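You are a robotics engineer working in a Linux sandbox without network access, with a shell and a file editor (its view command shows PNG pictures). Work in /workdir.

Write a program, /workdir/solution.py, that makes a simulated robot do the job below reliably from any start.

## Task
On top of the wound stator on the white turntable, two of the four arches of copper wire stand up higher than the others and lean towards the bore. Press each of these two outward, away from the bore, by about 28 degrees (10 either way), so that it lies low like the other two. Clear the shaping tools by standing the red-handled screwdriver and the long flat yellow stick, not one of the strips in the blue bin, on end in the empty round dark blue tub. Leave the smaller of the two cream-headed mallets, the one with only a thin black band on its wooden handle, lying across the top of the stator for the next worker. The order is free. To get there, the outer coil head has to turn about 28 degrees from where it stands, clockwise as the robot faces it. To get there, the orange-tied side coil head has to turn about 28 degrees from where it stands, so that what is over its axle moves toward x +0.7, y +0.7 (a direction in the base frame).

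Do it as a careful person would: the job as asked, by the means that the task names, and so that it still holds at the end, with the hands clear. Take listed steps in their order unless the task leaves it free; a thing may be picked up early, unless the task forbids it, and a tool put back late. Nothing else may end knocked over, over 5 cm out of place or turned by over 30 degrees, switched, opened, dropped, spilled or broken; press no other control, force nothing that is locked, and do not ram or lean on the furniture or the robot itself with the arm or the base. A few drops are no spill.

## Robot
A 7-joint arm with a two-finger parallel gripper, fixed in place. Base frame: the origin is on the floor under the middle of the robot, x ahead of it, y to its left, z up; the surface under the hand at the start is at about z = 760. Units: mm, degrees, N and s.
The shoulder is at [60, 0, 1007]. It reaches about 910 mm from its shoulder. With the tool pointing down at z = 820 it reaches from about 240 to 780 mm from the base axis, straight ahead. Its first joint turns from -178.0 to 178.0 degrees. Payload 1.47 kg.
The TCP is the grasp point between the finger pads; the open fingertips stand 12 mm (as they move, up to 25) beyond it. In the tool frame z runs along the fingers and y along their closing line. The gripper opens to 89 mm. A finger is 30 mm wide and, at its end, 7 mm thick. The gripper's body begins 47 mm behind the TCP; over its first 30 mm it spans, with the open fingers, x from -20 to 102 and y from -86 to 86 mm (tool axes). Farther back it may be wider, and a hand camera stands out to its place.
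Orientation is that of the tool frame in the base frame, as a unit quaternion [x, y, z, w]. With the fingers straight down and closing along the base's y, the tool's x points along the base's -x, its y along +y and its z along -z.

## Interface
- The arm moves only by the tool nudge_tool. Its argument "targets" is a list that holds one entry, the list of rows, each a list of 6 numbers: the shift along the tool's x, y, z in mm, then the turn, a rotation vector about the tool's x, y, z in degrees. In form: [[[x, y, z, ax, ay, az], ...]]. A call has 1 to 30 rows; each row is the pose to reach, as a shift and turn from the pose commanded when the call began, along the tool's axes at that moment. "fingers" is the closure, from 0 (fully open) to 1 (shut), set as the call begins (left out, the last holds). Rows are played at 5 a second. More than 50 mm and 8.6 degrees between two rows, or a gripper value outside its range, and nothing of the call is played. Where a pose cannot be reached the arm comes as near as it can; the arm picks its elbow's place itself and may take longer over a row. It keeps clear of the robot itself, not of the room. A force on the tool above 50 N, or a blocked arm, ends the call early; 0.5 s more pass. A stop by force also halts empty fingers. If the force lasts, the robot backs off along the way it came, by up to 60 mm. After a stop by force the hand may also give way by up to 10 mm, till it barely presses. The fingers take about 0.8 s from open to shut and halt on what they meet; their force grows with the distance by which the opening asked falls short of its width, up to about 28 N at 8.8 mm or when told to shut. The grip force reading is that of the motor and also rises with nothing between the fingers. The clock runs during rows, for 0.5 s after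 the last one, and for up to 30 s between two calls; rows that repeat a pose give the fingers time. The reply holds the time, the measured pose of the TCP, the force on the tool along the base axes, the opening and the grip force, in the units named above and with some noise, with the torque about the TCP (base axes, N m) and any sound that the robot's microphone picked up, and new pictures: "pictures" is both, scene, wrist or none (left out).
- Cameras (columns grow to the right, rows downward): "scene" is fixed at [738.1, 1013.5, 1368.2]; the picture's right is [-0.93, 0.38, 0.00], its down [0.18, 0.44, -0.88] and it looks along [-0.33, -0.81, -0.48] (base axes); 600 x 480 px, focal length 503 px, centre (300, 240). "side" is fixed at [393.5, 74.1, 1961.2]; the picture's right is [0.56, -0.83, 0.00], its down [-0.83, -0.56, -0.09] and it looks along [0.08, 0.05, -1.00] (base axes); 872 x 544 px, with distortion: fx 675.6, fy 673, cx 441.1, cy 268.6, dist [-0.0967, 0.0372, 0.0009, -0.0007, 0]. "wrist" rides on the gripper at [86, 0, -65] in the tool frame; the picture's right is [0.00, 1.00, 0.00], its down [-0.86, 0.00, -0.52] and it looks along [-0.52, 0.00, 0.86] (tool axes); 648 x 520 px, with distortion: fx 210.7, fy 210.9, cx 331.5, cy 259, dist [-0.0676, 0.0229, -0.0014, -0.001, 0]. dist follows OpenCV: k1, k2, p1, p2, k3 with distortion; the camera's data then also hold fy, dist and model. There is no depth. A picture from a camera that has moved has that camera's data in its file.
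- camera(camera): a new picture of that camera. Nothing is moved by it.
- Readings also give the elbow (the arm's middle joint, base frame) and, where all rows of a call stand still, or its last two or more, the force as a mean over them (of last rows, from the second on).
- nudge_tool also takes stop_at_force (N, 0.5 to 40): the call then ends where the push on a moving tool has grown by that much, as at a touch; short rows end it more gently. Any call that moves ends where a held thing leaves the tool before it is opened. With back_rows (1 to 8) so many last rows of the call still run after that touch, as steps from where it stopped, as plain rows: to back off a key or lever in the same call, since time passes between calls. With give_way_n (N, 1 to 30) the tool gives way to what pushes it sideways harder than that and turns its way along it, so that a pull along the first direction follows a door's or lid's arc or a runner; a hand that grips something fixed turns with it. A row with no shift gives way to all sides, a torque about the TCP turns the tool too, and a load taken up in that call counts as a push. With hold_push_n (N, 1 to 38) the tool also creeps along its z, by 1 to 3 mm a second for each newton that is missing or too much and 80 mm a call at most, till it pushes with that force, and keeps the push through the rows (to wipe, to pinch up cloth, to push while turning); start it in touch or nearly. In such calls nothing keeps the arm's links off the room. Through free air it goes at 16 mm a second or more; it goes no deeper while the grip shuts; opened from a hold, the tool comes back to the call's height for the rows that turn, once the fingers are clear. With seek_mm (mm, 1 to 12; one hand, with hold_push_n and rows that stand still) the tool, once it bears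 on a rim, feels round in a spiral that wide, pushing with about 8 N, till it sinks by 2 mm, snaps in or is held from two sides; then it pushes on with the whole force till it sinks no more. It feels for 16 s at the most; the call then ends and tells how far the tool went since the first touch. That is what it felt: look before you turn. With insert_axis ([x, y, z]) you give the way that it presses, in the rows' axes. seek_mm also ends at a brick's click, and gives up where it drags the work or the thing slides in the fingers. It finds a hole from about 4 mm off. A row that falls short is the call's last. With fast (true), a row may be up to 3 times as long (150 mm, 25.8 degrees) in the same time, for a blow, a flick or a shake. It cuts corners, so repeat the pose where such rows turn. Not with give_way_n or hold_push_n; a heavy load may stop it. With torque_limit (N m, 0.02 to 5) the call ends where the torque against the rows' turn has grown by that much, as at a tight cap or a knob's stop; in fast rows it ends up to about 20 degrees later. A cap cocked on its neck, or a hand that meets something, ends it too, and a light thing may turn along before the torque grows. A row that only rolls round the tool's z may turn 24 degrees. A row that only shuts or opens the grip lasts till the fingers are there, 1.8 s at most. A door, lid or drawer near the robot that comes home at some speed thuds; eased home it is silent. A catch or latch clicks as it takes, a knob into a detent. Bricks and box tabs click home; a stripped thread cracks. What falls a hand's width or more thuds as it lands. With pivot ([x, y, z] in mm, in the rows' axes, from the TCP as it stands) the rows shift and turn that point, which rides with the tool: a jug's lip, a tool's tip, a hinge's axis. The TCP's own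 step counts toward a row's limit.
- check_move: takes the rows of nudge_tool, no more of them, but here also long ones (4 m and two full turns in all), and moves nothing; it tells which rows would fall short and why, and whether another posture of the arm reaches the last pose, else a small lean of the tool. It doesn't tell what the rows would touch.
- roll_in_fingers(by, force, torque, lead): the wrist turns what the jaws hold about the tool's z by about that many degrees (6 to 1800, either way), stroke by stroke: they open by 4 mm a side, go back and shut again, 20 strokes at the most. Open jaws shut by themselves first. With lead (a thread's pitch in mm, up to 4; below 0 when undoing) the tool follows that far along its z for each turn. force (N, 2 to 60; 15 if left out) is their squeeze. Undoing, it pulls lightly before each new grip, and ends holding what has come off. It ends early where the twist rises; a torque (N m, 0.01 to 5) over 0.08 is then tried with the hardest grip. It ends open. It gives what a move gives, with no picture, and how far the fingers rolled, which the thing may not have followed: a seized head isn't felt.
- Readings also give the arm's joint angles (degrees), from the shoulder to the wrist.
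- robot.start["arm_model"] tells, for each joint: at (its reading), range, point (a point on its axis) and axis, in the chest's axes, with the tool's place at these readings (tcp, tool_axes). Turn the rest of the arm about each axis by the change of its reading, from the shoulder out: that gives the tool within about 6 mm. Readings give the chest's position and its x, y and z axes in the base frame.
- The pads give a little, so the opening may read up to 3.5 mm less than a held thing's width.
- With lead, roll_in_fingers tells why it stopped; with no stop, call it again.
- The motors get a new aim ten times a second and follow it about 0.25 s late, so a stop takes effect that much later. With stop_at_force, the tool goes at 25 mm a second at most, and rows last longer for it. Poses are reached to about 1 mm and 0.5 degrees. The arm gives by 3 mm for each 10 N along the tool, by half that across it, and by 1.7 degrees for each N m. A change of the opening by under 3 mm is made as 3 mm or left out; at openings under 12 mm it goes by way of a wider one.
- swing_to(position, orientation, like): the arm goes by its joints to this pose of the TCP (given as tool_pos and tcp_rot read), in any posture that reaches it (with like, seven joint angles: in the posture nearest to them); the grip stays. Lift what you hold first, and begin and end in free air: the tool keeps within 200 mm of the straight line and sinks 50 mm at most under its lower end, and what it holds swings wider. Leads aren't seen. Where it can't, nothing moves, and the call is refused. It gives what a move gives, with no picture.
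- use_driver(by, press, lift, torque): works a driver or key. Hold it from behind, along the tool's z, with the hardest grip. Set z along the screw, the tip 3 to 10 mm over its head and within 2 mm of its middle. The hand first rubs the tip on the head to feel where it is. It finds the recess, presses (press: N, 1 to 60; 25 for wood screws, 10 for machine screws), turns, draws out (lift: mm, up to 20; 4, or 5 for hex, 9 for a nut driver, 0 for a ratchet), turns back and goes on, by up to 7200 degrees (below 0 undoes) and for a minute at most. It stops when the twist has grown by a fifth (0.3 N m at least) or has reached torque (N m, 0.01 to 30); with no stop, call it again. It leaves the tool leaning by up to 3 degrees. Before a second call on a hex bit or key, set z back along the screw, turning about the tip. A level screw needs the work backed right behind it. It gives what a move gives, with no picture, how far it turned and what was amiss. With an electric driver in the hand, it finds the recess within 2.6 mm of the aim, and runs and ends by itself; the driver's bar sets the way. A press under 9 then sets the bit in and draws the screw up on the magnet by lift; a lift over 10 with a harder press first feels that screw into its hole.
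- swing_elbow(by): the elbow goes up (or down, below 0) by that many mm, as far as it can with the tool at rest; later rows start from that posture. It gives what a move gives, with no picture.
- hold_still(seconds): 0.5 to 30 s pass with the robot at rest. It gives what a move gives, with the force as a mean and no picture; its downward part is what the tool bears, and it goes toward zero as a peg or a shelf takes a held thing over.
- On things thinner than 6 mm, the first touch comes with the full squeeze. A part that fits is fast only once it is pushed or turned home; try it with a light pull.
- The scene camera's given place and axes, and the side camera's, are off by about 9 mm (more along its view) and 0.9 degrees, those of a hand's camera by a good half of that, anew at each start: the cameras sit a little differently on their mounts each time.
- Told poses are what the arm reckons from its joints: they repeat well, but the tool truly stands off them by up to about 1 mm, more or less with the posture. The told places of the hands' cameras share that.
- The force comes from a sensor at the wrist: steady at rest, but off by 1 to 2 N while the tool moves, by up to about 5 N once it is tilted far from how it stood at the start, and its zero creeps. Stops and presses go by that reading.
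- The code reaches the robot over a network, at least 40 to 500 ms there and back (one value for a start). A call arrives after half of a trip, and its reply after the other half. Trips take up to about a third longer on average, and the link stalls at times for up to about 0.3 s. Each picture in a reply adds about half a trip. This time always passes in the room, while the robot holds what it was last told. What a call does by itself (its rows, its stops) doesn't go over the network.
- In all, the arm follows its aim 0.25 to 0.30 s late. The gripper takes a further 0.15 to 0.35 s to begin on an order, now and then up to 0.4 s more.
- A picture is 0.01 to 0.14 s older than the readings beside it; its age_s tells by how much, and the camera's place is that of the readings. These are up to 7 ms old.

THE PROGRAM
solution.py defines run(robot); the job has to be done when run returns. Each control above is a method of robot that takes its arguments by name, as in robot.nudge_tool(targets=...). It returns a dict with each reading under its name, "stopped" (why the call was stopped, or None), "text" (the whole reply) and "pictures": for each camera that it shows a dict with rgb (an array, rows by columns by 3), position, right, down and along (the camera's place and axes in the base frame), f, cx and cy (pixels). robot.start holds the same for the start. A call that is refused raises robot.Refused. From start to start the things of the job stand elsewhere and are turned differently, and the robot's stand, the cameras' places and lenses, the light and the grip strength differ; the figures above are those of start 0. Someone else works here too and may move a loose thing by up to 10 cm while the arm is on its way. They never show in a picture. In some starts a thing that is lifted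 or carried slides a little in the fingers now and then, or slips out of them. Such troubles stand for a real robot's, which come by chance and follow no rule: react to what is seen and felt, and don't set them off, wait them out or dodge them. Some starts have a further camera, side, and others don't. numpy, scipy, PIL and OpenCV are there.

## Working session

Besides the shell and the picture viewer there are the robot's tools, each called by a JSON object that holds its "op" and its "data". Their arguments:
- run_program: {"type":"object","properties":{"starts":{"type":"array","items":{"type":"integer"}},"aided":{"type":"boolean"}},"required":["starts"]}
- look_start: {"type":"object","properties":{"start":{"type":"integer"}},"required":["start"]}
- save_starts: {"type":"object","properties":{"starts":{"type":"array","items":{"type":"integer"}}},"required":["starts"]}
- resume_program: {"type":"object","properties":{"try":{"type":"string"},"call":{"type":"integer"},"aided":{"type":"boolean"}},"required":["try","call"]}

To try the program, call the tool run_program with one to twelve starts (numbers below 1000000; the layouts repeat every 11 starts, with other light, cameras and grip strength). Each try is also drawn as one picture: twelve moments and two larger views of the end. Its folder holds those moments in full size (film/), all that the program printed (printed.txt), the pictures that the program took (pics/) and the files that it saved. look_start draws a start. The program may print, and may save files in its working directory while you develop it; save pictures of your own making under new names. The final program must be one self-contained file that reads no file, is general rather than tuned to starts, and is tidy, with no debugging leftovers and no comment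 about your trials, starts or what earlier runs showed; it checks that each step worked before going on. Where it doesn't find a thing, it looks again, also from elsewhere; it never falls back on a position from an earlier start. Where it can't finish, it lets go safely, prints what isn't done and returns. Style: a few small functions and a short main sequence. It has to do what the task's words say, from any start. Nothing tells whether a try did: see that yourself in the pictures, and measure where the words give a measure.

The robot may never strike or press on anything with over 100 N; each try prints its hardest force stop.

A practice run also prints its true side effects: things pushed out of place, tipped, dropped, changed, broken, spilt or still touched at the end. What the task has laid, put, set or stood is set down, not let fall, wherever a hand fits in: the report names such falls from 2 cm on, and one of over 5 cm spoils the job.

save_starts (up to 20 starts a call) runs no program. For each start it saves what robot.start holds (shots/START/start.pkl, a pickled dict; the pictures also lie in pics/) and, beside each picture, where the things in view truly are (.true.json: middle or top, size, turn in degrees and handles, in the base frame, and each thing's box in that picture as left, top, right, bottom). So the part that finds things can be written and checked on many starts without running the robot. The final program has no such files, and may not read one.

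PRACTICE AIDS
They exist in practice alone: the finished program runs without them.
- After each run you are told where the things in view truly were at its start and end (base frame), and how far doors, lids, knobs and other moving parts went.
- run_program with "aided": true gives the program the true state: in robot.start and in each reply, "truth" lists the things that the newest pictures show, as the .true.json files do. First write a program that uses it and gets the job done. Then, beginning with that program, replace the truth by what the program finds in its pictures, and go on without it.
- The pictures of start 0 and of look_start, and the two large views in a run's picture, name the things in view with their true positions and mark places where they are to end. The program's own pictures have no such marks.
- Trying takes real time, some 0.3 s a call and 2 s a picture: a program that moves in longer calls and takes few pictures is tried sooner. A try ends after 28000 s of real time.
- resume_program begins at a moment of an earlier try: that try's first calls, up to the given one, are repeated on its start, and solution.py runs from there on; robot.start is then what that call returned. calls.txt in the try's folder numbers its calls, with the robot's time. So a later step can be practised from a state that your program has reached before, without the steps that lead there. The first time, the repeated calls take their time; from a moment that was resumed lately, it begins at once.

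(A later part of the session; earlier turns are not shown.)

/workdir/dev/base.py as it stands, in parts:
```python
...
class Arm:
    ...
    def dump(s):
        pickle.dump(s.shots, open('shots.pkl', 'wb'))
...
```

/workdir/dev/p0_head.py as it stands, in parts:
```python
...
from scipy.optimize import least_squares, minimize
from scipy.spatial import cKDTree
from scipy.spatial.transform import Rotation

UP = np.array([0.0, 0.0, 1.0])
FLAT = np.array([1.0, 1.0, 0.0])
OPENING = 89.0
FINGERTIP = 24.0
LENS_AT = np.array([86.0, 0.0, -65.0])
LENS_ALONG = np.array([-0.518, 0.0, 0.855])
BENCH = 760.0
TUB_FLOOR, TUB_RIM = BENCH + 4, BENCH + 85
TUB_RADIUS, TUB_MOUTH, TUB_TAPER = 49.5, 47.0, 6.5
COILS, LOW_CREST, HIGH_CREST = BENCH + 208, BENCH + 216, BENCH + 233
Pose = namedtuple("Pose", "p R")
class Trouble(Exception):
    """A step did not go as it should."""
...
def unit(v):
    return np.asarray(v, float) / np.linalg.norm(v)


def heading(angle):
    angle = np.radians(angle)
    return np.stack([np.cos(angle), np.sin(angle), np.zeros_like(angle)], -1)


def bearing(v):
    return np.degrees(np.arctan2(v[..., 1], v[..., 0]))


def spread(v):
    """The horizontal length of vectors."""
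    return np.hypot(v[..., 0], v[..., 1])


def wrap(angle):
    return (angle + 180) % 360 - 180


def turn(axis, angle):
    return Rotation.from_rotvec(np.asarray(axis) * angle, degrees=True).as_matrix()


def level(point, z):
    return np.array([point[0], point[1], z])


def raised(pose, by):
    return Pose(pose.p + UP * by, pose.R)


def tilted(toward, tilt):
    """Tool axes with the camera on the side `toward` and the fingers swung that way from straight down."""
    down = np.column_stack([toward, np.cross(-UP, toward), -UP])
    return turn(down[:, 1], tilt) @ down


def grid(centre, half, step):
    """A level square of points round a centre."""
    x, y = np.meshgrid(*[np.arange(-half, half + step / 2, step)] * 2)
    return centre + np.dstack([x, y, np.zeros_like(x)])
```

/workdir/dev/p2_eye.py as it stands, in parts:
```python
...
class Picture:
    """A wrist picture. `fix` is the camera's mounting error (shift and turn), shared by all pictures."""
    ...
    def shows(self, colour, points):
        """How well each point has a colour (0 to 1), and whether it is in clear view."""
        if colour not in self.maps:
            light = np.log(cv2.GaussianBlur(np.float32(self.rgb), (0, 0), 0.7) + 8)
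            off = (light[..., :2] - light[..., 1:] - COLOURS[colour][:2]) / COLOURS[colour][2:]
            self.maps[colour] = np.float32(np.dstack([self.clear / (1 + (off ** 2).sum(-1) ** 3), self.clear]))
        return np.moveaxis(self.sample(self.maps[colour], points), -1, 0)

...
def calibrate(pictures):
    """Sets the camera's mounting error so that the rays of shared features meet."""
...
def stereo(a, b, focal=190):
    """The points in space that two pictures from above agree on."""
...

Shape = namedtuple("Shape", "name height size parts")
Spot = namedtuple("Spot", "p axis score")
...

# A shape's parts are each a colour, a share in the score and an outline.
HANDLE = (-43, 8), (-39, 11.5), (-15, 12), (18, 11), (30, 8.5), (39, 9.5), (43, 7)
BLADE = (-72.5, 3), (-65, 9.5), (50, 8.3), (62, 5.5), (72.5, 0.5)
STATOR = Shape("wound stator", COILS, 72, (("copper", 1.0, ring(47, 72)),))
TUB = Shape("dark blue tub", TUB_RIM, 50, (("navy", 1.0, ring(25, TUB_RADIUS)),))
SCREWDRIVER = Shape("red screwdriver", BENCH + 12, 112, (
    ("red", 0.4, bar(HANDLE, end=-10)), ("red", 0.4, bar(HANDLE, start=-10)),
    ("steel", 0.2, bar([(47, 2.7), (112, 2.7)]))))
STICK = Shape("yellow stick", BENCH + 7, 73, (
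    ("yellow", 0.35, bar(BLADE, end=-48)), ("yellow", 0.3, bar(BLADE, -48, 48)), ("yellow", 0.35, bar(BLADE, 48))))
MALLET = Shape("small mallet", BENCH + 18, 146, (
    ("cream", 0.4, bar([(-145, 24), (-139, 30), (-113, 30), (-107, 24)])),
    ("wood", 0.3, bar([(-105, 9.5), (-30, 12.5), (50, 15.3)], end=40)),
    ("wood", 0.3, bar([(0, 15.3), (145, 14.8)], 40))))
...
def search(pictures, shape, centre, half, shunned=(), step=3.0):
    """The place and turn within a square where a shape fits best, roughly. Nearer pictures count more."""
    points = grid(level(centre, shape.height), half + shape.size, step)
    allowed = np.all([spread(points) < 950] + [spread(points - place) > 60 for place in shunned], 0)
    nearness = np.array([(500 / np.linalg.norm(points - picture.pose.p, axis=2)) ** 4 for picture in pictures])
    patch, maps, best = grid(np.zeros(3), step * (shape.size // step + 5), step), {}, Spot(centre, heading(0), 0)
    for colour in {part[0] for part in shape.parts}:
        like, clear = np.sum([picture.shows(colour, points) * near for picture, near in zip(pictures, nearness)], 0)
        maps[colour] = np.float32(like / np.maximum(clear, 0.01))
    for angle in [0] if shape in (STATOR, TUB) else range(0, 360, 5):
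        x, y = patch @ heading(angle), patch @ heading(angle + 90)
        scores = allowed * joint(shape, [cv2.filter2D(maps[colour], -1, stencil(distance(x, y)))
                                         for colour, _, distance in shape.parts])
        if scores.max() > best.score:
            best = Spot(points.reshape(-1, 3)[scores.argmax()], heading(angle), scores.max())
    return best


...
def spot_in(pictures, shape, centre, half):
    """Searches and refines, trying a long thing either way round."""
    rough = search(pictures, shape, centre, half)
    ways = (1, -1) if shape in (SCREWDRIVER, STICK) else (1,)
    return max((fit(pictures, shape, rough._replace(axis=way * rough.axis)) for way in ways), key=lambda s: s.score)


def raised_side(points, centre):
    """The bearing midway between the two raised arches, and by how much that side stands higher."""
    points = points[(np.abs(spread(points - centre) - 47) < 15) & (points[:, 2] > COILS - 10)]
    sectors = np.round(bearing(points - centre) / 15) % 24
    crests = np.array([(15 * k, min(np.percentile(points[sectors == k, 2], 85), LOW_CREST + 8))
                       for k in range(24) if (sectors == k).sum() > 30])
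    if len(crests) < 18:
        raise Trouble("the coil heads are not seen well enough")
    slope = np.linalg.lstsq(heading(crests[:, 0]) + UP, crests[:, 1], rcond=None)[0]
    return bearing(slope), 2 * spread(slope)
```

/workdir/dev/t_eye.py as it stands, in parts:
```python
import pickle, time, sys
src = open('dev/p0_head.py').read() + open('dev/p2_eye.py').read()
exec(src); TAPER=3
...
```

```bash
cd /workdir; cat > dev/p1_arm2.py <<'E'
# ---------------------------------------------------------------- the arm

class Arm:
    """Moves in base coordinates, and keeps the newest readings."""

    def __init__(self, robot):
        self.robot = robot
        self.model = {key: np.array(value, float) for key, value in robot.start["arm_model"].items()}
        self.chest = np.array(robot.start["chest position"], float)
        self.read(robot.start)

    def read(self, reply):
        self.reply = reply
        self.p = np.array(reply["tool_pos"], float)
        self.R = Rotation.from_quat(reply["tcp_rot"]).as_matrix()
        self.joints = np.array(reply["joint angles"], float)
        self.width = reply["gripper_width"]
        return bool(reply["stopped"])

    def play(self, shifts, **options):
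        """Plays shifts from the commanded pose; True if the call was stopped early."""
        rows = np.hstack([np.array(shifts) @ self.R, np.zeros((len(shifts), 3))])
        return self.read(self.robot.nudge_tool(targets=[rows.tolist()], **options))

    def slide(self, shift, step=15.0, **options):
        """Goes straight, by about `step` a row, and settles; True if stopped on the way."""
        count = int(np.clip(np.ceil(np.linalg.norm(shift) / step), 1, 29))
        return self.play(np.outer(np.minimum(np.arange(1, count + 2) / count, 1), shift), **options)

    def touch(self, lowest, expected=np.inf, step=2.0):
        """Lowers the tool till it meets something; True if it does. An unexpected touch is felt for again."""
        for _ in range(3):
            if not self.slide(UP * (lowest - self.p[2]), step, stop_at_force=3.0):
                return False
            if abs(self.p[2] - expected) < 2.5:
                break
            expected = self.p[2]
        return True

    def land(self, z, slack):
        """Lowers the tool onto a support that is due at height z."""
        if self.touch(z + slack + 3, step=5.0):
            raise Trouble("something is in the way")
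        if not self.touch(z - slack - 3, z, step=1.5):
            raise Trouble("no support is felt")

    def grip(self, width):
        self.play(np.zeros((5, 3)), fingers=float(np.clip(1 - width / OPENING, 0, 1)))

    def swing(self, pose, joints):
        quaternion = Rotation.from_matrix(pose.R).as_quat()
        if self.read(self.robot.swing_to(position=pose.p.tolist(), orientation=quaternion.tolist(),
                                         like=joints.tolist())):
            raise Trouble("the arm was stopped on its way")

    def chain(self, joints):
        """The tool's pose, and a point and the axis of each joint, at these joint angles."""
        model, R, t = self.model, np.eye(3), self.chest
        turns = Rotation.from_rotvec(model["axis"] * (joints - model["at"])[:, None], degrees=True).as_matrix()
        points, axes = [], []
        for point, axis, step in zip(model["point"], model["axis"], turns):
            points.append(R @ point + t)
            axes.append(R @ axis)
            R, t = R @ step, R @ (point - step @ point) + t
        return Pose(R @ model["tcp"] + t, R @ model["tool_axes"].T), np.array(points), np.array(axes)

    def solve(self, pose, seed):
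        """Joint angles near `seed` for a pose, or None. With no orientation asked, the wrist stays as it is."""
        joints, free = np.array(seed, float), [0, 1, 3] if pose.R is None else [0, 1, 3, 4, 5, 6]
        for _ in range(40):
            now, points, axes = self.chain(joints)
            twist = [] if pose.R is None else Rotation.from_matrix(pose.R @ now.R.T).as_rotvec()
            error = np.r_[(pose.p - now.p) / 300, twist]
            if np.linalg.norm(error) < 2e-3:
                return wrap(joints)
            J = np.hstack([np.cross(axes, now.p - points) / 300, axes]).T[:len(free), free]
            change = np.degrees(J.T @ np.linalg.solve(J @ J.T + 1e-3 * np.eye(len(free)), error))
            joints[free] += change * min(1, 25 / np.abs(change).max())
        return None

    def margin(self, joints):
        """How far the nearest joint is from its limit, or the elbow from folded or stretched."""
        if joints is None:
            return -np.inf
        low, high = self.model["range"].T
        return min((joints - low).min(), (high - joints).min(), 172 - joints[3], joints[3] - 20, joints[1] + 62)

    def posture(self, pose):
        """The most comfortable joint angles for a pose, with the elbow on top, or None."""
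        base = bearing(pose.p - 250 * pose.R[:, 2])
        roll = wrap(base - bearing(pose.R[:, 0] + pose.R[:, 2] * pose.R[2, 0]))
        wrists = (0, 60), (70, 60), (-70, 60), (0, -40)
        found = [self.solve(pose, [base, 0, 0, 100, side, bend, wrap(roll - side / 2)]) for side, bend in wrists]
        return max((joints for joints in found if self.margin(joints) > 5), default=None,
                   key=lambda joints: min(self.margin(joints), 30) - abs(joints[4]) / 10)


E
cat > dev/p3_room.py <<'E'
# ---------------------------------------------------------------- keeping clear

def hand_balls(opening):
    """Balls (x, y, z, radius) in tool axes that cover the camera, the gripper and the wrist."""
    balls = [(93, 0, -82, 21), (60, 0, -108, 12), (-43, 0, -100, 26), (0, 0, -180, 42), (0, 0, -230, 45)]
    for side in (-1, 1):
        balls += [(0, side * (opening / 2 + 2), -8, 14), (0, side * (40 + 0.4 * opening), -48, 13),
                  (4, side * 26, -66, 27), (4, side * 26, -100, 29), (0, side * 12, -130, 40)]
    return np.array(balls, float)


def string(start, end, radius):
    """A row of balls, or of upright columns, between two points."""
    return np.column_stack([np.linspace(start, end, 12), np.full(12, radius)])


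def placed(balls, pose):
    return np.column_stack([pose.p + balls[:, :3] @ pose.R.T, balls[:, 3]])


def gap(balls, columns):
    """The least distance from balls to upright columns (x, y, top, radius)."""
    away = balls[:, None, :3] - columns[:, :3]
    side, over = spread(away) - columns[:, 3], away[..., 2]
    distance = np.hypot(side.clip(0), over.clip(0)) + np.maximum(side, over).clip(None, 0)
    return (distance - balls[:, 3:]).min(initial=np.inf)


class Cell:
    """The arm, and what is known of the things round it."""

    def __init__(self, robot):
        self.arm, self.refused = Arm(robot), robot.Refused
        self.fix = np.zeros(6)
        self.album = [Picture(robot.start["pictures"]["wrist"], self.fix, self.arm.width)]
        self.seen, self.known, self.tried = {}, {}, []
        self.clutter, self.load = np.zeros((0, 4)), np.zeros((0, 4))
        self.taken_from = self.high_side = None

    def snap(self):
        self.arm.play(np.zeros((1, 3)), pictures="wrist")
        return Picture(self.arm.reply["pictures"]["wrist"], self.fix, self.arm.width)

    def scan(self, pictures):
        """Notes as clutter what two stereo pairs see standing on the bench, and returns all their points."""
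        clouds = [stereo(a, b) for a, b in itertools.combinations(pictures, 2)]
        cells, votes = np.unique(np.vstack([np.unique(cloud // 8, axis=0) for cloud in clouds]),
                                 axis=0, return_counts=True)
        tops = np.insert(cells[votes > 1] * 8 + 4, 3, 3, axis=1)
        tops = np.vstack([self.clutter, tops[(tops[:, 2] > BENCH + 20) & (spread(tops) < 1050)]])
        tops = tops[np.argsort(-tops[:, 2])]
        self.clutter = tops[np.unique(tops[:, :2], axis=0, return_index=True)[1]]
        for columns in self.known.values():
            self.forget(columns)
        return np.vstack(clouds)

    def forget(self, columns):
        """Drops the clutter that belongs to a thing which is known better."""
        apart = spread(self.clutter[:, None] - columns) - columns[:, 3]
        self.clutter = self.clutter[(apart > 16).all(1)]

    def mark(self, shape, columns):
        self.known[shape] = np.array(columns, float)
        self.forget(self.known[shape])

    def room(self, balls):
        """The least distance from balls to the bench and to all that stands on it."""
        return gap(balls, np.vstack([[0, 0, BENCH - 6, 5000], self.clutter, *self.known.values()]))

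    def room_at(self, joints, opening=None):
        """The room that the forearm, the hand and its load have in a posture."""
        pose, points, axes = self.arm.chain(joints)
        forearm = string(points[4], points[4] - 250 * axes[4], 58)[::3]
        hand = hand_balls(self.arm.width if opening is None else opening)
        return self.room(np.vstack([forearm, placed(np.vstack([hand, self.load]), pose)]))


def route(arm, goal, rise):
    """Postures by which the wrist turns evenly while the tool goes up by `rise`, round the base and down."""
    end = arm.chain(goal)[0].p
    count = int(np.ceil(np.abs((goal - arm.joints) / [60, 60, 60, 60, 45, 45, 120]).max()))
    stops = []
    for share in np.linspace(0, 1, count + 1)[slice(None) if rise else slice(1, -1)]:
        reach, angle, z = (a + share * (b - a) for a, b in (
            (spread(arm.p), spread(end)), (bearing(arm.p), bearing(end)), (arm.p[2], end[2])))
        seed = arm.joints + share * (goal - arm.joints)
        tries = (arm.solve(Pose(level((reach + extra) * heading(angle), z + rise), None), seed)
                 for extra in (0, -50, 50, -100, 100, -150))
        stops.append(next((joints for joints in tries if arm.margin(joints) > 3), seed))
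    return stops + [goal]


def travel(cell, pose, goal=None):
    """Swings to a pose by the lowest route that keeps clear."""
    arm = cell.arm
    goal = arm.posture(pose) if goal is None else goal
    if goal is None:
        raise Trouble("a place is out of reach")
    for rise in range(0, 301, 50):
        stops = route(arm, goal, rise)
        passed = [joints for a, b in zip([arm.joints] + stops, stops) for joints in np.linspace(a, b, 8)]
        if min(map(cell.room_at, passed)) < min(cell.room_at(arm.joints), cell.room_at(goal), 30) - 3:
            continue
        try:
            for joints in stops:
                arm.swing(pose if joints is goal else arm.chain(joints)[0], joints)
            return
        except cell.refused:
            continue
    raise Trouble("there is no clear way")


# ---------------------------------------------------------------- looking

def view(cell, point, distance, yaw=0, tilt=31):
    """A picture with the camera aimed at a point; it stands farther off or farther in where the hand needs that."""
    R = tilted(heading(bearing(point) + yaw), tilt)
    for back, inward in itertools.product((0, 50, 100, 150), (0, 50, -50, 100, 150)):
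        pose = Pose(point - R @ (LENS_AT + (distance + back) * LENS_ALONG) - inward * heading(bearing(point)), R)
        joints = cell.arm.posture(pose)
        if joints is not None and cell.room_at(joints) > 25:
            travel(cell, pose, joints)
            return cell.snap()
    raise Trouble("a place cannot be looked at")


def survey(cell, bearings, distance):
    return [view(cell, level(500 * heading(angle), BENCH), distance, -0.4 * angle) for angle in bearings]


def close_views(cell, point, z):
    """Three pictures from above and round a point."""
    middle = level(point * min(1, 680 / spread(point)), BENCH)
    return [view(cell, middle + 55 * heading(bearing(middle) + angle), z - BENCH) for angle in (180, 60, -60)]


def stator_views(cell, point):
    slants = (230, -90, 11), (200, 0, 11), (200, 90, 11), (200, 0, 51), (190, 0, 31)
    return [view(cell, level(point, COILS), *slant) for slant in slants]


def locate(cell, shape):
    """Finds a thing afresh from close by, and returns the pictures. Failing that, it surveys the bench anew."""
    shunned = []
    for attempt in range(4):
        if attempt % 2:
            cell.album = survey(cell, (55, 20, -15, -50) if attempt == 1 else (-70, -35, 0, 35, 70), 480)
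        if attempt or shape not in cell.seen:
            cell.seen[shape] = search(cell.album, shape, 450 * heading(0), 600, shunned, step=4.0)
        guess = cell.seen[shape].p
        pictures = close_views(cell, guess, 1260 if shape is STATOR else 1160)
        spot = spot_in(pictures, shape, guess, 130)
        if spot.score > shape.least and abs(spot.p[2] - shape.height) < 20:
            cell.seen[shape] = spot
            return pictures
        if attempt:
            shunned.append(guess)
    raise Trouble(f"the {shape.name} is not to be seen")


def still_there(cell, shape, slack):
    """Whether a thing shows where it was found, from where the hand is now."""
    before = cell.seen[shape]
    now = fit([cell.snap()], shape, before)
    return now.score > 0.5 * shape.least and spread(now.p - before.p) < slack and now.axis @ before.axis > 0.99


E
cat > dev/p4_job.py <<'E'
# ---------------------------------------------------------------- pressing the coil heads

def find_stator(cell):
    pictures = locate(cell, STATOR)
    centre = cell.seen[STATOR].p
    cell.mark(STATOR, [[*level(centre, HIGH_CREST), 83], [*level(centre, BENCH + 24), 102]])
    return pictures


def crest_height(cell, angle, radius, across=None):
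    """Touches an arch from above with shut fingers, their long side along the bearing `across`."""
    arm, across = cell.arm, angle if across is None else across
    point = level(cell.seen[STATOR].p + radius * heading(angle), HIGH_CREST + FINGERTIP + 14)
    outward = np.sign(heading(across) @ point) or 1
    travel(cell, Pose(point, tilted(outward * heading(across), 0)))
    if not arm.touch(LOW_CREST + FINGERTIP - 14):
        raise Trouble("no coil head is felt")
    return arm.p[2]


def leave_crest(arm, angle):
    arm.slide(UP * 15 - 6 * heading(angle))
    arm.slide(UP * (HIGH_CREST + FINGERTIP + 25 - arm.p[2]))


def press_coil_heads(cell):
    """Presses the outer arch, and then the side arch that it overlaps, to the height of the low ones."""
    arm = cell.arm
    arm.grip(OPENING)
    above = find_stator(cell)
    if cell.high_side is None:
        pictures = stator_views(cell, cell.seen[STATOR].p)
        calibrate(cell.album + above + pictures)
        cell.seen[STATOR] = spot_in(pictures, STATOR, cell.seen[STATOR].p, 40)
        cell.high_side = raised_side(cell.scan(pictures), cell.seen[STATOR].p)
        cell.album += above
    outer, side = cell.high_side - 51, cell.high_side + 39
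    arm.grip(0)
    low = crest_height(cell, outer + 180, 58)
    leave_crest(arm, outer + 180)
    for angle, radius in (outer, 50), (side, 44):
        crest_height(cell, angle, radius)
        for _ in range(12):
            if arm.p[2] < low + 0.3 or arm.slide(3 * (0.7 * heading(angle) - UP)):
                break
        leave_crest(arm, angle)
    for angle in side, outer:
        height = crest_height(cell, angle, 58, side)
        leave_crest(arm, angle)
        if height > low + 5:
            raise Trouble("a coil head still stands high")


# ---------------------------------------------------------------- taking and letting go

Grasp = namedtuple("Grasp", "pose joints width key")


def grasps(cell, shape, along, width, tilts):
    """Scored ways to take a lying thing at a place along its axis, with the fingertips down on the bench."""
    spot, arm = cell.seen[shape], cell.arm
    point, toward = spot.p + along * spot.axis, unit(spot.axis * FLAT)
    for side, tilt in itertools.product((1, -1), tilts):
        R = tilted(side * toward, side * tilt)
        z = BENCH + (FINGERTIP - 2) * -R[2, 2] + 15 * abs(R[2, 0])
        pose = Pose(point + R[:, 2] * (z - point[2]) / R[2, 2], R)
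        joints = arm.posture(pose)
        if joints is None or arm.margin(arm.solve(raised(pose, 60), joints)) < 5:
            continue
        room, key = cell.room_at(joints, width + 22), (shape.name, along, side, tilt)
        if room > -3:
            score = min(room, 12) + min(arm.margin(joints), 20) / 4 - 15 * abs(R[:, 2] @ spot.axis)
            yield score - 3 * cell.tried.count(key), Grasp(pose, joints, width, key)


def in_hand(pose, spot, along):
    """A place along a lying thing's axis, in the tool axes of a grasp that has centred it."""
    return pose.R.T @ (spot.p + along * spot.axis - pose.p) * [1, 0, 1]


def check_grip(cell, grasp):
    if abs(cell.arm.width - grasp.width) > 4.5:
        raise Trouble("the thing is not in the fingers")


def pick_up(cell, shape, grasp):
    """Takes a thing, and returns the pose at which the fingers shut."""
    arm, spot = cell.arm, cell.seen[shape]
    cell.tried.append(grasp.key)
    arm.grip(grasp.width + 22)
    hover = raised(grasp.pose, 60)
    travel(cell, hover, arm.solve(hover, grasp.joints))
    if not still_there(cell, shape, 7):
        raise Trouble(f"the {shape.name} has been moved")
    arm.land(grasp.pose.p[2], 4)
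    arm.slide(UP * 2)
    arm.grip(0)
    check_grip(cell, grasp)
    cell.taken_from = Pose(arm.p, arm.R)
    cell.load = string(*(in_hand(cell.taken_from, spot, end) for end in shape.ends), shape.girth)
    arm.slide(UP * 10, step=4)
    arm.slide(UP * 55)
    check_grip(cell, grasp)
    return cell.taken_from


def let_go(cell):
    cell.arm.grip(cell.arm.width + 22)
    cell.load, cell.taken_from = np.zeros((0, 4)), None


def back_off(cell):
    """After trouble: puts what the hand holds back where it lay, and lifts the hand clear."""
    arm = cell.arm
    if cell.taken_from is not None and arm.width > 3:
        try:
            arm.slide(UP * np.clip(1080 - arm.p[2], 0, 110))
            travel(cell, raised(cell.taken_from, 40))
        except (Trouble, cell.refused):
            pass
        for _ in range(4):
            if arm.touch(max(arm.p[2] - 100, BENCH + 10), step=4.0):
                break
    let_go(cell)
    arm.slide(UP * np.clip(1080 - arm.p[2], 0, 110))


# ---------------------------------------------------------------- standing the tools in the tub

# A stance: where along its axis a tool is taken, how wide it is there, where its foot is, how it is to lean
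# on the rim, how thick it is toward the rim, and the turns about its own axis in which it may stand.
Stance = namedtuple("Stance", "along width foot lean thickness spins")
STANCES = {
    SCREWDRIVER: [Stance(68, 6, -43, 0, 17, range(0, 360, 30))],
    STICK: [Stance(-40, 18.5, 72.5, 8, 3.5, (0, 180)), Stance(38, 17, -72.5, 8, 3.5, (0, 180))],
}


def standing(pictures, tub, shape):
    """Columns along a tool that stands in the tub, or None. Every way for it to stand is tried on the pictures."""
    disc = grid(np.zeros(3), 48, 4).reshape(-1, 3)
    feet = disc[(spread(disc) < 42) & (disc % 8 == 0).all(1)] + level(tub, TUB_FLOOR)
    axes = disc[spread(disc) < TUB_MOUTH] + level(tub, TUB_RIM) - feet[:, None]
    axes /= np.linalg.norm(axes, axis=2, keepdims=True)
    best, colour = (0.3, None), shape.parts[0][0]
    for foot in {stance.foot for stance in STANCES[shape]}:
        shown = [picture.shows(colour, feet[:, None] + abs(along - foot) * axes)[0]
                 for picture in pictures for along in np.linspace(*shape.coloured, 8)]
        scores = np.mean(shown, 0)
        i, j = np.unravel_index(scores.argmax(), scores.shape)
        if scores[i, j] > best[0]:
            best = scores[i, j], string(feet[i], feet[i] + np.ptp(shape.ends) * axes[i, j], shape.girth)
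    return best[1]


def tools_in_tub(cell):
    """Finds the tub, and tells which tools stand in it."""
    pictures = locate(cell, TUB)
    tub = cell.seen[TUB].p
    cell.mark(TUB, [[*tub, TUB_RADIUS]])
    for shape in STANCES:
        cell.known.pop(shape, None)
        columns = standing(pictures, tub, shape)
        if columns is not None:
            cell.mark(shape, columns)
    cell.scan(pictures)
    return [shape for shape in STANCES if shape in cell.known]


def upright_pose(cell, shape, stance, held):
    """The best pose, posture and lean direction for standing a tool that is taken in the pose `held`, or None."""
    arm, spot, tub = cell.arm, cell.seen[shape], cell.seen[TUB].p
    foot = in_hand(held, spot, stance.foot)
    axis = unit(in_hand(held, spot, stance.along) - foot)
    erect = np.array([np.cross([0, 1, 0], axis), [0, 1, 0], axis])
    offset = TUB_MOUTH - stance.thickness - (TUB_RIM - TUB_FLOOR) * np.tan(np.radians(stance.lean))
    others = np.vstack([np.zeros((0, 4))] + [cell.known[other] for other in STANCES if other in cell.known])
    hand, body, options = hand_balls(stance.width + 22), string(foot, foot + 140 * axis, shape.girth), []
    for angle, spin in itertools.product(range(0, 360, 15), stance.spins):
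        R = turn(heading(angle + 90), stance.lean) @ turn(UP, angle + spin) @ erect
        pose = Pose(level(tub + offset * heading(angle), TUB_FLOOR) - R @ foot, R)
        room = min(cell.room(placed(hand, pose)), gap(placed(body, pose), others))
        if room > 0 and spread(pose.p - 250 * R[:, 2]) < 620:
            options.append((min(room, 14) + 3 * R[:, 2] @ unit(tub * FLAT), pose, heading(angle)))
    for _, pose, toward in sorted(options, key=lambda option: -option[0])[:60]:
        joints = arm.posture(pose)
        hover = None if joints is None else arm.solve(raised(pose, 110), joints)
        if min(arm.margin(joints), arm.margin(hover)) > 12 and np.abs(hover - joints).max() < 35:
            if cell.room_at(joints, stance.width + 22) > 0 or len(cell.load):
                return pose, hover, toward
    return None


def plan_standing(cell, shape):
    """The best stance and grasp from which a tool can be stood in the tub."""
    options = [(score, stance, grasp) for stance in STANCES[shape] for score, grasp in grasps(
        cell, shape, stance.along, stance.width, np.sign(stance.foot) * np.array([0, 10, 20, 30]))]
    for _, stance, grasp in sorted(options, key=lambda option: -option[0]):
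        if upright_pose(cell, shape, stance, grasp.pose):
            return stance, grasp
    raise Trouble(f"the hand has no room to take the {shape.name} to the tub")


def carry_over_tub(cell, shape, stance, held):
    """Brings the tool upright over the tub, following the tub if that is moved; returns the way it is to lean."""
    for _ in range(3):
        plan = upright_pose(cell, shape, stance, held)
        if plan is None:
            break
        pose, joints, toward = plan
        travel(cell, Pose(pose.p + UP * 110 - 8 * toward, pose.R), joints)
        if still_there(cell, TUB, 9):
            return pose, toward
        tools_in_tub(cell)
    raise Trouble("the tub cannot be reached")


def stand_tool(cell, shape):
    arm = cell.arm
    arm.grip(OPENING)
    if shape in tools_in_tub(cell):
        return
    cell.scan(locate(cell, shape))
    cell.forget(string(*(cell.seen[shape].p + end * cell.seen[shape].axis for end in shape.ends), 4))
    stance, grasp = plan_standing(cell, shape)
    pose, toward = carry_over_tub(cell, shape, stance, pick_up(cell, shape, grasp))
    check_grip(cell, grasp)
    arm.land(pose.p[2], 12)
    arm.slide(UP * 1.5)
    arm.slide((pose.p - arm.p) * FLAT, step=3)
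    arm.touch(arm.p[2] - 6, arm.p[2] - 1.5, step=1.0)
    let_go(cell)
    arm.slide(turn(np.cross(UP, toward), stance.lean) @ UP * 75 - 15 * arm.R[:, 2])
    arm.grip(OPENING)
    if shape not in tools_in_tub(cell):
        raise Trouble(f"the {shape.name} does not stand in the tub")


# ---------------------------------------------------------------- laying the mallet

BALANCE, MALLET_SLOPE, HANDLE_DEPTH = -35, 3, 10


def mallet_on_stator(cell):
    pictures = find_stator(cell)
    centre = cell.seen[STATOR].p
    spot = spot_in(pictures, MALLET._replace(height=LOW_CREST + HANDLE_DEPTH), centre, 60)
    balanced = spread(spot.p + BALANCE * spot.axis - centre) < 35
    return spot.score > 0.8 * MALLET.least and balanced and abs(spot.p[2] - LOW_CREST) < 35


def lying_pose(cell, held):
    """The pose that lays the mallet level across the stator, in the dips between its arches."""
    arm, spot = cell.arm, cell.seen[MALLET]
    rest = in_hand(held, spot, BALANCE + 10)
    levelled = turn(unit(np.cross(spot.axis, UP)), MALLET_SLOPE) @ held.R
    options = []
    for angle in (cell.high_side or 0) - 6 + np.arange(0, 360, 90):
        R = turn(UP, angle - bearing(spot.axis)) @ levelled
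        pose = Pose(level(cell.seen[STATOR].p, LOW_CREST + HANDLE_DEPTH) - R @ rest, R)
        joints = arm.posture(pose)
        if arm.margin(joints) > 12:
            options.append((np.abs(joints - arm.joints).max(), pose))
    if not options:
        raise Trouble("the stator cannot be reached")
    return min(options, key=lambda option: option[0])[1]


def lay_mallet(cell):
    arm = cell.arm
    arm.grip(OPENING)
    if mallet_on_stator(cell):
        return
    cell.scan(locate(cell, MALLET))
    cell.forget(string(*(cell.seen[MALLET].p + end * cell.seen[MALLET].axis for end in MALLET.ends), 8))
    _, grasp = max(grasps(cell, MALLET, BALANCE, 25, (0, 12, -12)), key=lambda option: option[0], default=(0, None))
    if grasp is None:
        raise Trouble("the hand has no room to take the mallet")
    held = pick_up(cell, MALLET, grasp)
    for _ in range(3):
        pose = lying_pose(cell, held)
        travel(cell, raised(pose, 70))
        if still_there(cell, STATOR, 14):
            break
        find_stator(cell)
    else:
        raise Trouble("the stator does not stay put")
    check_grip(cell, grasp)
    arm.land(pose.p[2], 18)
    let_go(cell)
    arm.slide(UP * 70)
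    arm.grip(OPENING)
    if not mallet_on_stator(cell):
        raise Trouble("the mallet does not lie on the stator")


# ---------------------------------------------------------------- the job

def look_round(cell):
    cell.album += survey(cell, (-35, 0, 35), 560)
    calibrate(cell.album)


def persist(cell, step, *things):
    """Tries a step a few times; returns the last trouble if it never worked."""
    for _ in range(4):
        try:
            return step(cell, *things)
        except (Trouble, cell.refused) as trouble:
            reason = str(trouble)
        back_off(cell)
    return reason


def run(robot):
    cell = Cell(robot)
    steps = [("looking over the bench", look_round), ("pressing the coil heads down", press_coil_heads),
             ("standing the screwdriver in the tub", stand_tool, SCREWDRIVER),
             ("standing the stick in the tub", stand_tool, STICK), ("laying the mallet on the stator", lay_mallet)]
    for name, *step in steps:
        reason = persist(cell, *step)
        if reason:
            print(f"Not done: {name} ({reason}).")
E
python - <<'E'
s=open('dev/p2_eye.py').read()
s=s.replace('Shape = namedtuple("Shape", "name height size parts")','''# A shape: its middle's height, the least score that counts as seeing it, where along its axis it ends, where it has
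# its main colour, its half thickness, and its parts (each a colour, a share in the score and an outline).
Shape = namedtuple("Shape", "name height least ends coloured girth parts")''')
s=s.replace("# A shape's parts are each a colour, a share in the score and an outline.\n","")
s=s.replace('Shape("wound stator", COILS, 72, (','Shape("wound stator", COILS, 0.4, (-72, 72), None, None, (')
s=s.replace('Shape("dark blue tub", TUB_RIM, 50, (','Shape("dark blue tub", TUB_RIM, 0.4, (-50, 50), None, None, (')
s=s.replace('Shape("red screwdriver", BENCH + 12, 112, (','Shape("red screwdriver", BENCH + 12, 0.55, (-43, 112), (-35, 35), 11, (')
s=s.replace('Shape("yellow stick", BENCH + 7, 73, (','Shape("yellow stick", BENCH + 7, 0.62, (-72.5, 72.5), (-55, 55), 8, (')
s=s.replace('Shape("small mallet", BENCH + 18, 146, (','Shape("small mallet", BENCH + 18, 0.55, (-145, 145), None, 26, (')
s=s.replace("shape.size","shape.ends[1]")
s=s.replace('''    """The bearing midway between the two raised arches, and by how much that side stands higher."""''','''    """The bearing toward which the ring of coil heads stands highest; it lies between the two raised arches."""''')
s=s.replace("    return bearing(slope), 2 * spread(slope)","""    if spread(slope) < 2.5:
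        raise Trouble("no coil heads are seen to stand high")
    return bearing(slope)""")
open('dev/p2_eye.py','w').write(s)
s=open('dev/p0_head.py').read().replace("from scipy.spatial import cKDTree\n",""); open('dev/p0_head.py','w').write(s)
E
cat > dev/p9_log.py <<'E'


import pickle, time, sys as _sys
_A, _PICS, _TRUTH = [], [], {}
def _fmt(x):
    if isinstance(x, Spot): return f"Spot({x.p.round(1).tolist()} yaw {bearing(x.axis):.0f} sl {np.degrees(np.arcsin(x.axis[2])):.1f} s {x.score:.2f})"
    if isinstance(x, Shape): return x.name.split()[-1]
    if isinstance(x, Pose): return f"Pose({x.p.round().astype(int).tolist()} g{np.degrees(np.arccos(np.clip(-x.R[2,2],-1,1))):.0f} az{bearing(x.R[:,2]):.0f} camz{x.R[2,0]:.1f})"
    if isinstance(x, Grasp): return f"Grasp({x.key[1:]} {x.joints.round().astype(int).tolist()})"
    if isinstance(x, Stance): return f"foot{x.foot}"
    if isinstance(x, np.ndarray): return str(x.round(1).tolist()) if x.size < 8 else f"{x[0].round().tolist()}..{x[-1].round().tolist()}"
    if isinstance(x, (list, tuple)): return '[' + ' '.join(map(_fmt, x)) + ']'
    if isinstance(x, Picture): return f"#{x.number}"
    if isinstance(x, (Cell, Arm)): return ''
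    if isinstance(x, float): return f"{x:.1f}"
    return str(x)
def _log(*x):
    r = _A[0].reply if _A else {}
    with open('log.txt', 'a') as f: print(r.get('t'), *x, file=f)
def _state():
    r = _A[0].reply; return f"| p {r['tool_pos']} F {r['ft_force']} w {r['gripper_width']}"
def _wrap(owner, name, state=False):
    f = owner[name] if isinstance(owner, dict) else getattr(owner, name)
    def g(*a, **k):
        try: out = f(*a, **k)
        except Exception as e:
            _log('!!', name, _fmt(a), repr(e), _state()); raise
        _log(name, _fmt(a), '->', _fmt(out), _state() if state else ''); return out
    owner.__setitem__(name, g) if isinstance(owner, dict) else setattr(owner, name, g)
_read = Arm.read
def _guard(self, reply):
    if not _A: _A.append(self)
    out = _read(self, reply)
    if reply['t'] > 1500: raise SystemError('watchdog')
    if out: _log('  stop:', str(reply['stopped'])[:60], _state()) if 'touch' not in _sys._getframe(3).f_code.co_name else None
    for t in reply.get('truth') or []: _TRUTH[t['name']] = t
    return out
Arm.read = _guard
_pinit = Picture.__init__
def _pic(self, data, fix, opening):
    _pinit(self, data, fix, opening); self.number = len(_PICS); _PICS.append(dict(data, width=opening, truth=list(_TRUTH.values())))
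Picture.__init__ = _pic
_swing = Arm.swing
def _sw(self, pose, joints):
    try: _swing(self, pose, joints)
    except Exception as e: _log('!! swing', _fmt(pose), _fmt(joints), 'from', _fmt(self.joints), repr(e)); raise
    if np.abs(self.joints - joints).max() > 20: _log('  swing off', _fmt(joints), _fmt(self.joints))
Arm.swing = _sw
_fit = fit
def fit(pictures, shape, spot):
    out = _fit(pictures, shape, spot)
    if len(pictures) == 1: _log('  glance', _fmt(pictures), _fmt(out), 'off', round(float(spread(out.p - spot.p)), 1))
    return out
for _n in ('spot_in', 'raised_side', 'plan_standing', 'lying_pose', 'mallet_on_stator', 'tools_in_tub', 'standing'): _wrap(globals(), _n)
for _n in ('crest_height', 'leave_crest', 'pick_up', 'carry_over_tub', 'let_go', 'back_off', 'stand_tool', 'lay_mallet', 'press_coil_heads'): _wrap(globals(), _n, True)
_wrap(Arm, 'land', True)
_run = run
def run(robot):
    try: _run(robot)
    finally:
        _log('cpu', round(time.process_time()), 'fix', _FIX[0].round(1)); pickle.dump((_PICS, _FIX[0]), open('pics.pkl', 'wb'))
_FIX = []
_cinit = Cell.__init__
def _ci(self, robot): _cinit(self, robot); _FIX.append(self.fix)
Cell.__init__ = _ci
E
cat > dev/build.sh <<'E'
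cd /workdir
cat dev/p0_head.py dev/p1_arm2.py dev/p2_eye.py dev/p3_room.py dev/p4_job.py > dev/clean.py
if [ "$1" = clean ]; then cp dev/clean.py solution.py; else cat dev/clean.py dev/p9_log.py $2 > solution.py; fi
python -c "import ast;ast.parse(open('solution.py').read())" && wc -l solution.py
E
sh dev/build.sh; python -c "exec(open('solution.py').read())"
```

```text
968 solution.py
```

{"op": "run_program", "data": {"starts": [2], "aided": true}}

```text
start 2: the program ran to its end; ended at 1127 s after 636 calls; force stops 0; side effects: none; picture: runs/012_start2/film.png
truly, at the start (base frame, mm): outer coil head middle [501.0, 118.0, 971.0], turned to -28.0 degrees (shut -30.0, open 14.0); orange-tied side coil head middle [494.0, 174.0, 973.0], turned to -28.0 degrees (shut -30.0, open 14.0); red screwdriver middle [304.0, 431.0, 769.0], turned 66.0 degrees; dark blue tub middle [430.0, 360.0, 803.0], turned -90.0 degrees; yellow slot stick middle [486.0, 537.0, 769.0], turned -85.0 degrees; small nylon mallet middle [521.0, -54.0, 774.0], turned -154.0 degrees; wound stator middle [468.0, 148.0, 872.0], turned -135.0 degrees; untied side coil head middle [438.0, 118.0, 964.0], turned to -0.0 degrees (shut -30.0, open 14.0); inner coil head middle [438.0, 182.0, 964.0], turned to -0.0 degrees (shut -30.0, open 36.0); insulation paper strip middle [432.0, -49.0, 760.0], its own corners [[376.0, -33.0, 760.0], [375.0, -42.0, 760.0], [488.0, -65.0, 760.0], [490.0, -56.0, 760.0]], 100% lying open; turntable middle [470.0, 150.0, 776.0], turned to 0.0 degrees (shut 0.0, open 360.0); thread offcut middle [290.0, 127.0, 761.0]; turntable base middle [470.0, 150.0, 765.0], turned -90.0 degrees
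truly, at the end (base frame, mm): outer coil head middle [512.0, 115.0, 962.0], turned to -1.7 degrees (shut -30.0, open 14.0); orange-tied side coil head middle [499.0, 185.0, 964.0], turned to -2.1 degrees (shut -30.0, open 14.0); red screwdriver middle [310.0, 430.0, 769.0], turned 66.0 degrees; dark blue tub middle [430.0, 360.0, 803.0], turned -90.0 degrees; yellow slot stick middle [468.0, 379.0, 836.0], turned 36.0 degrees; small nylon mallet middle [521.0, -54.0, 774.0], turned -154.0 degrees; wound stator middle [468.0, 147.0, 872.0], turned -129.0 degrees; untied side coil head middle [442.0, 115.0, 964.0], turned to -0.3 degrees (shut -30.0, open 14.0); inner coil head middle [436.0, 178.0, 964.0], turned to -0.2 degrees (shut -30.0, open 36.0); insulation paper strip middle [432.0, -49.0, 760.0], its own corners [[376.0, -33.0, 760.0], [375.0, -42.0, 760.0], [488.0, -65.0, 760.0], [490.0, -56.0, 760.0]], 100% lying open; phase insulation paper middle [548.0, -301.0, 760.0], its own corners [[524.0, -279.0, 760.0], [546.0, -332.0, 760.0], [566.0, -325.0, 760.0], [562.0, -286.0, 760.0]], 100% lying open; phase insulation paper middle [536.0, -306.0, 761.0], its own corners [[518.0, -294.0, 760.0], [525.0, -323.0, 760.0], [545.0, -336.0, 761.0], [555.0, -284.0, 761.0]], 100% lying open; turntable middle [470.0, 150.0, 776.0], turned to 5.8 degrees (shut 0.0, open 360.0); long dark screwdriver middle [706.0, -158.0, 769.0], turned -132.0 degrees; phase insulation paper middle [559.0, -332.0, 760.0], its own corners [[550.0, -302.0, 760.0], [543.0, -355.0, 760.0], [575.0, -343.0, 760.0], [572.0, -311.0, 760.0]], 100% lying open; turntable base middle [470.0, 150.0, 765.0], turned -90.0 degrees
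truly, parts that move: outer coil head turns from -30 (shut) to 14 (open) degrees: -28 at the start, -28 to -1.7 on the way, -1.7 at the end; orange-tied side coil head turns from -30 (shut) to 14 (open) degrees: -28 at the start, -28 to -2.1 on the way, -2.1 at the end; untied side coil head turns from -30 (shut) to 14 (open) degrees: -0 at the start, -0.3 to -0 on the way, -0.3 at the end; inner coil head turns from -30 (shut) to 36 (open) degrees: -0 at the start, -0.2 to -0 on the way, -0.2 at the end; turntable turns from 0 (shut) to 360 (open) degrees: 0 at the start, -0.6 to 5.8 on the way, 5.8 at the end; cradle roller turns from 0 (shut) to 360 (open) degrees: -0 at the start, -0 to -0 on the way, -0 at the end; tongs arm turns from 0 (shut) to 17 (open) degrees: -0 at the start, -0 to -0 on the way, -0 at the end; cradle roller turns from 0 (shut) to 360 (open) degrees: -0 at the start, -0 to -0 on the way, -0 at the end
Not done: standing the screwdriver in the tub (the tub cannot be reached).
Not done: laying the mallet on the stator (the hand has no room to take the mallet).
```

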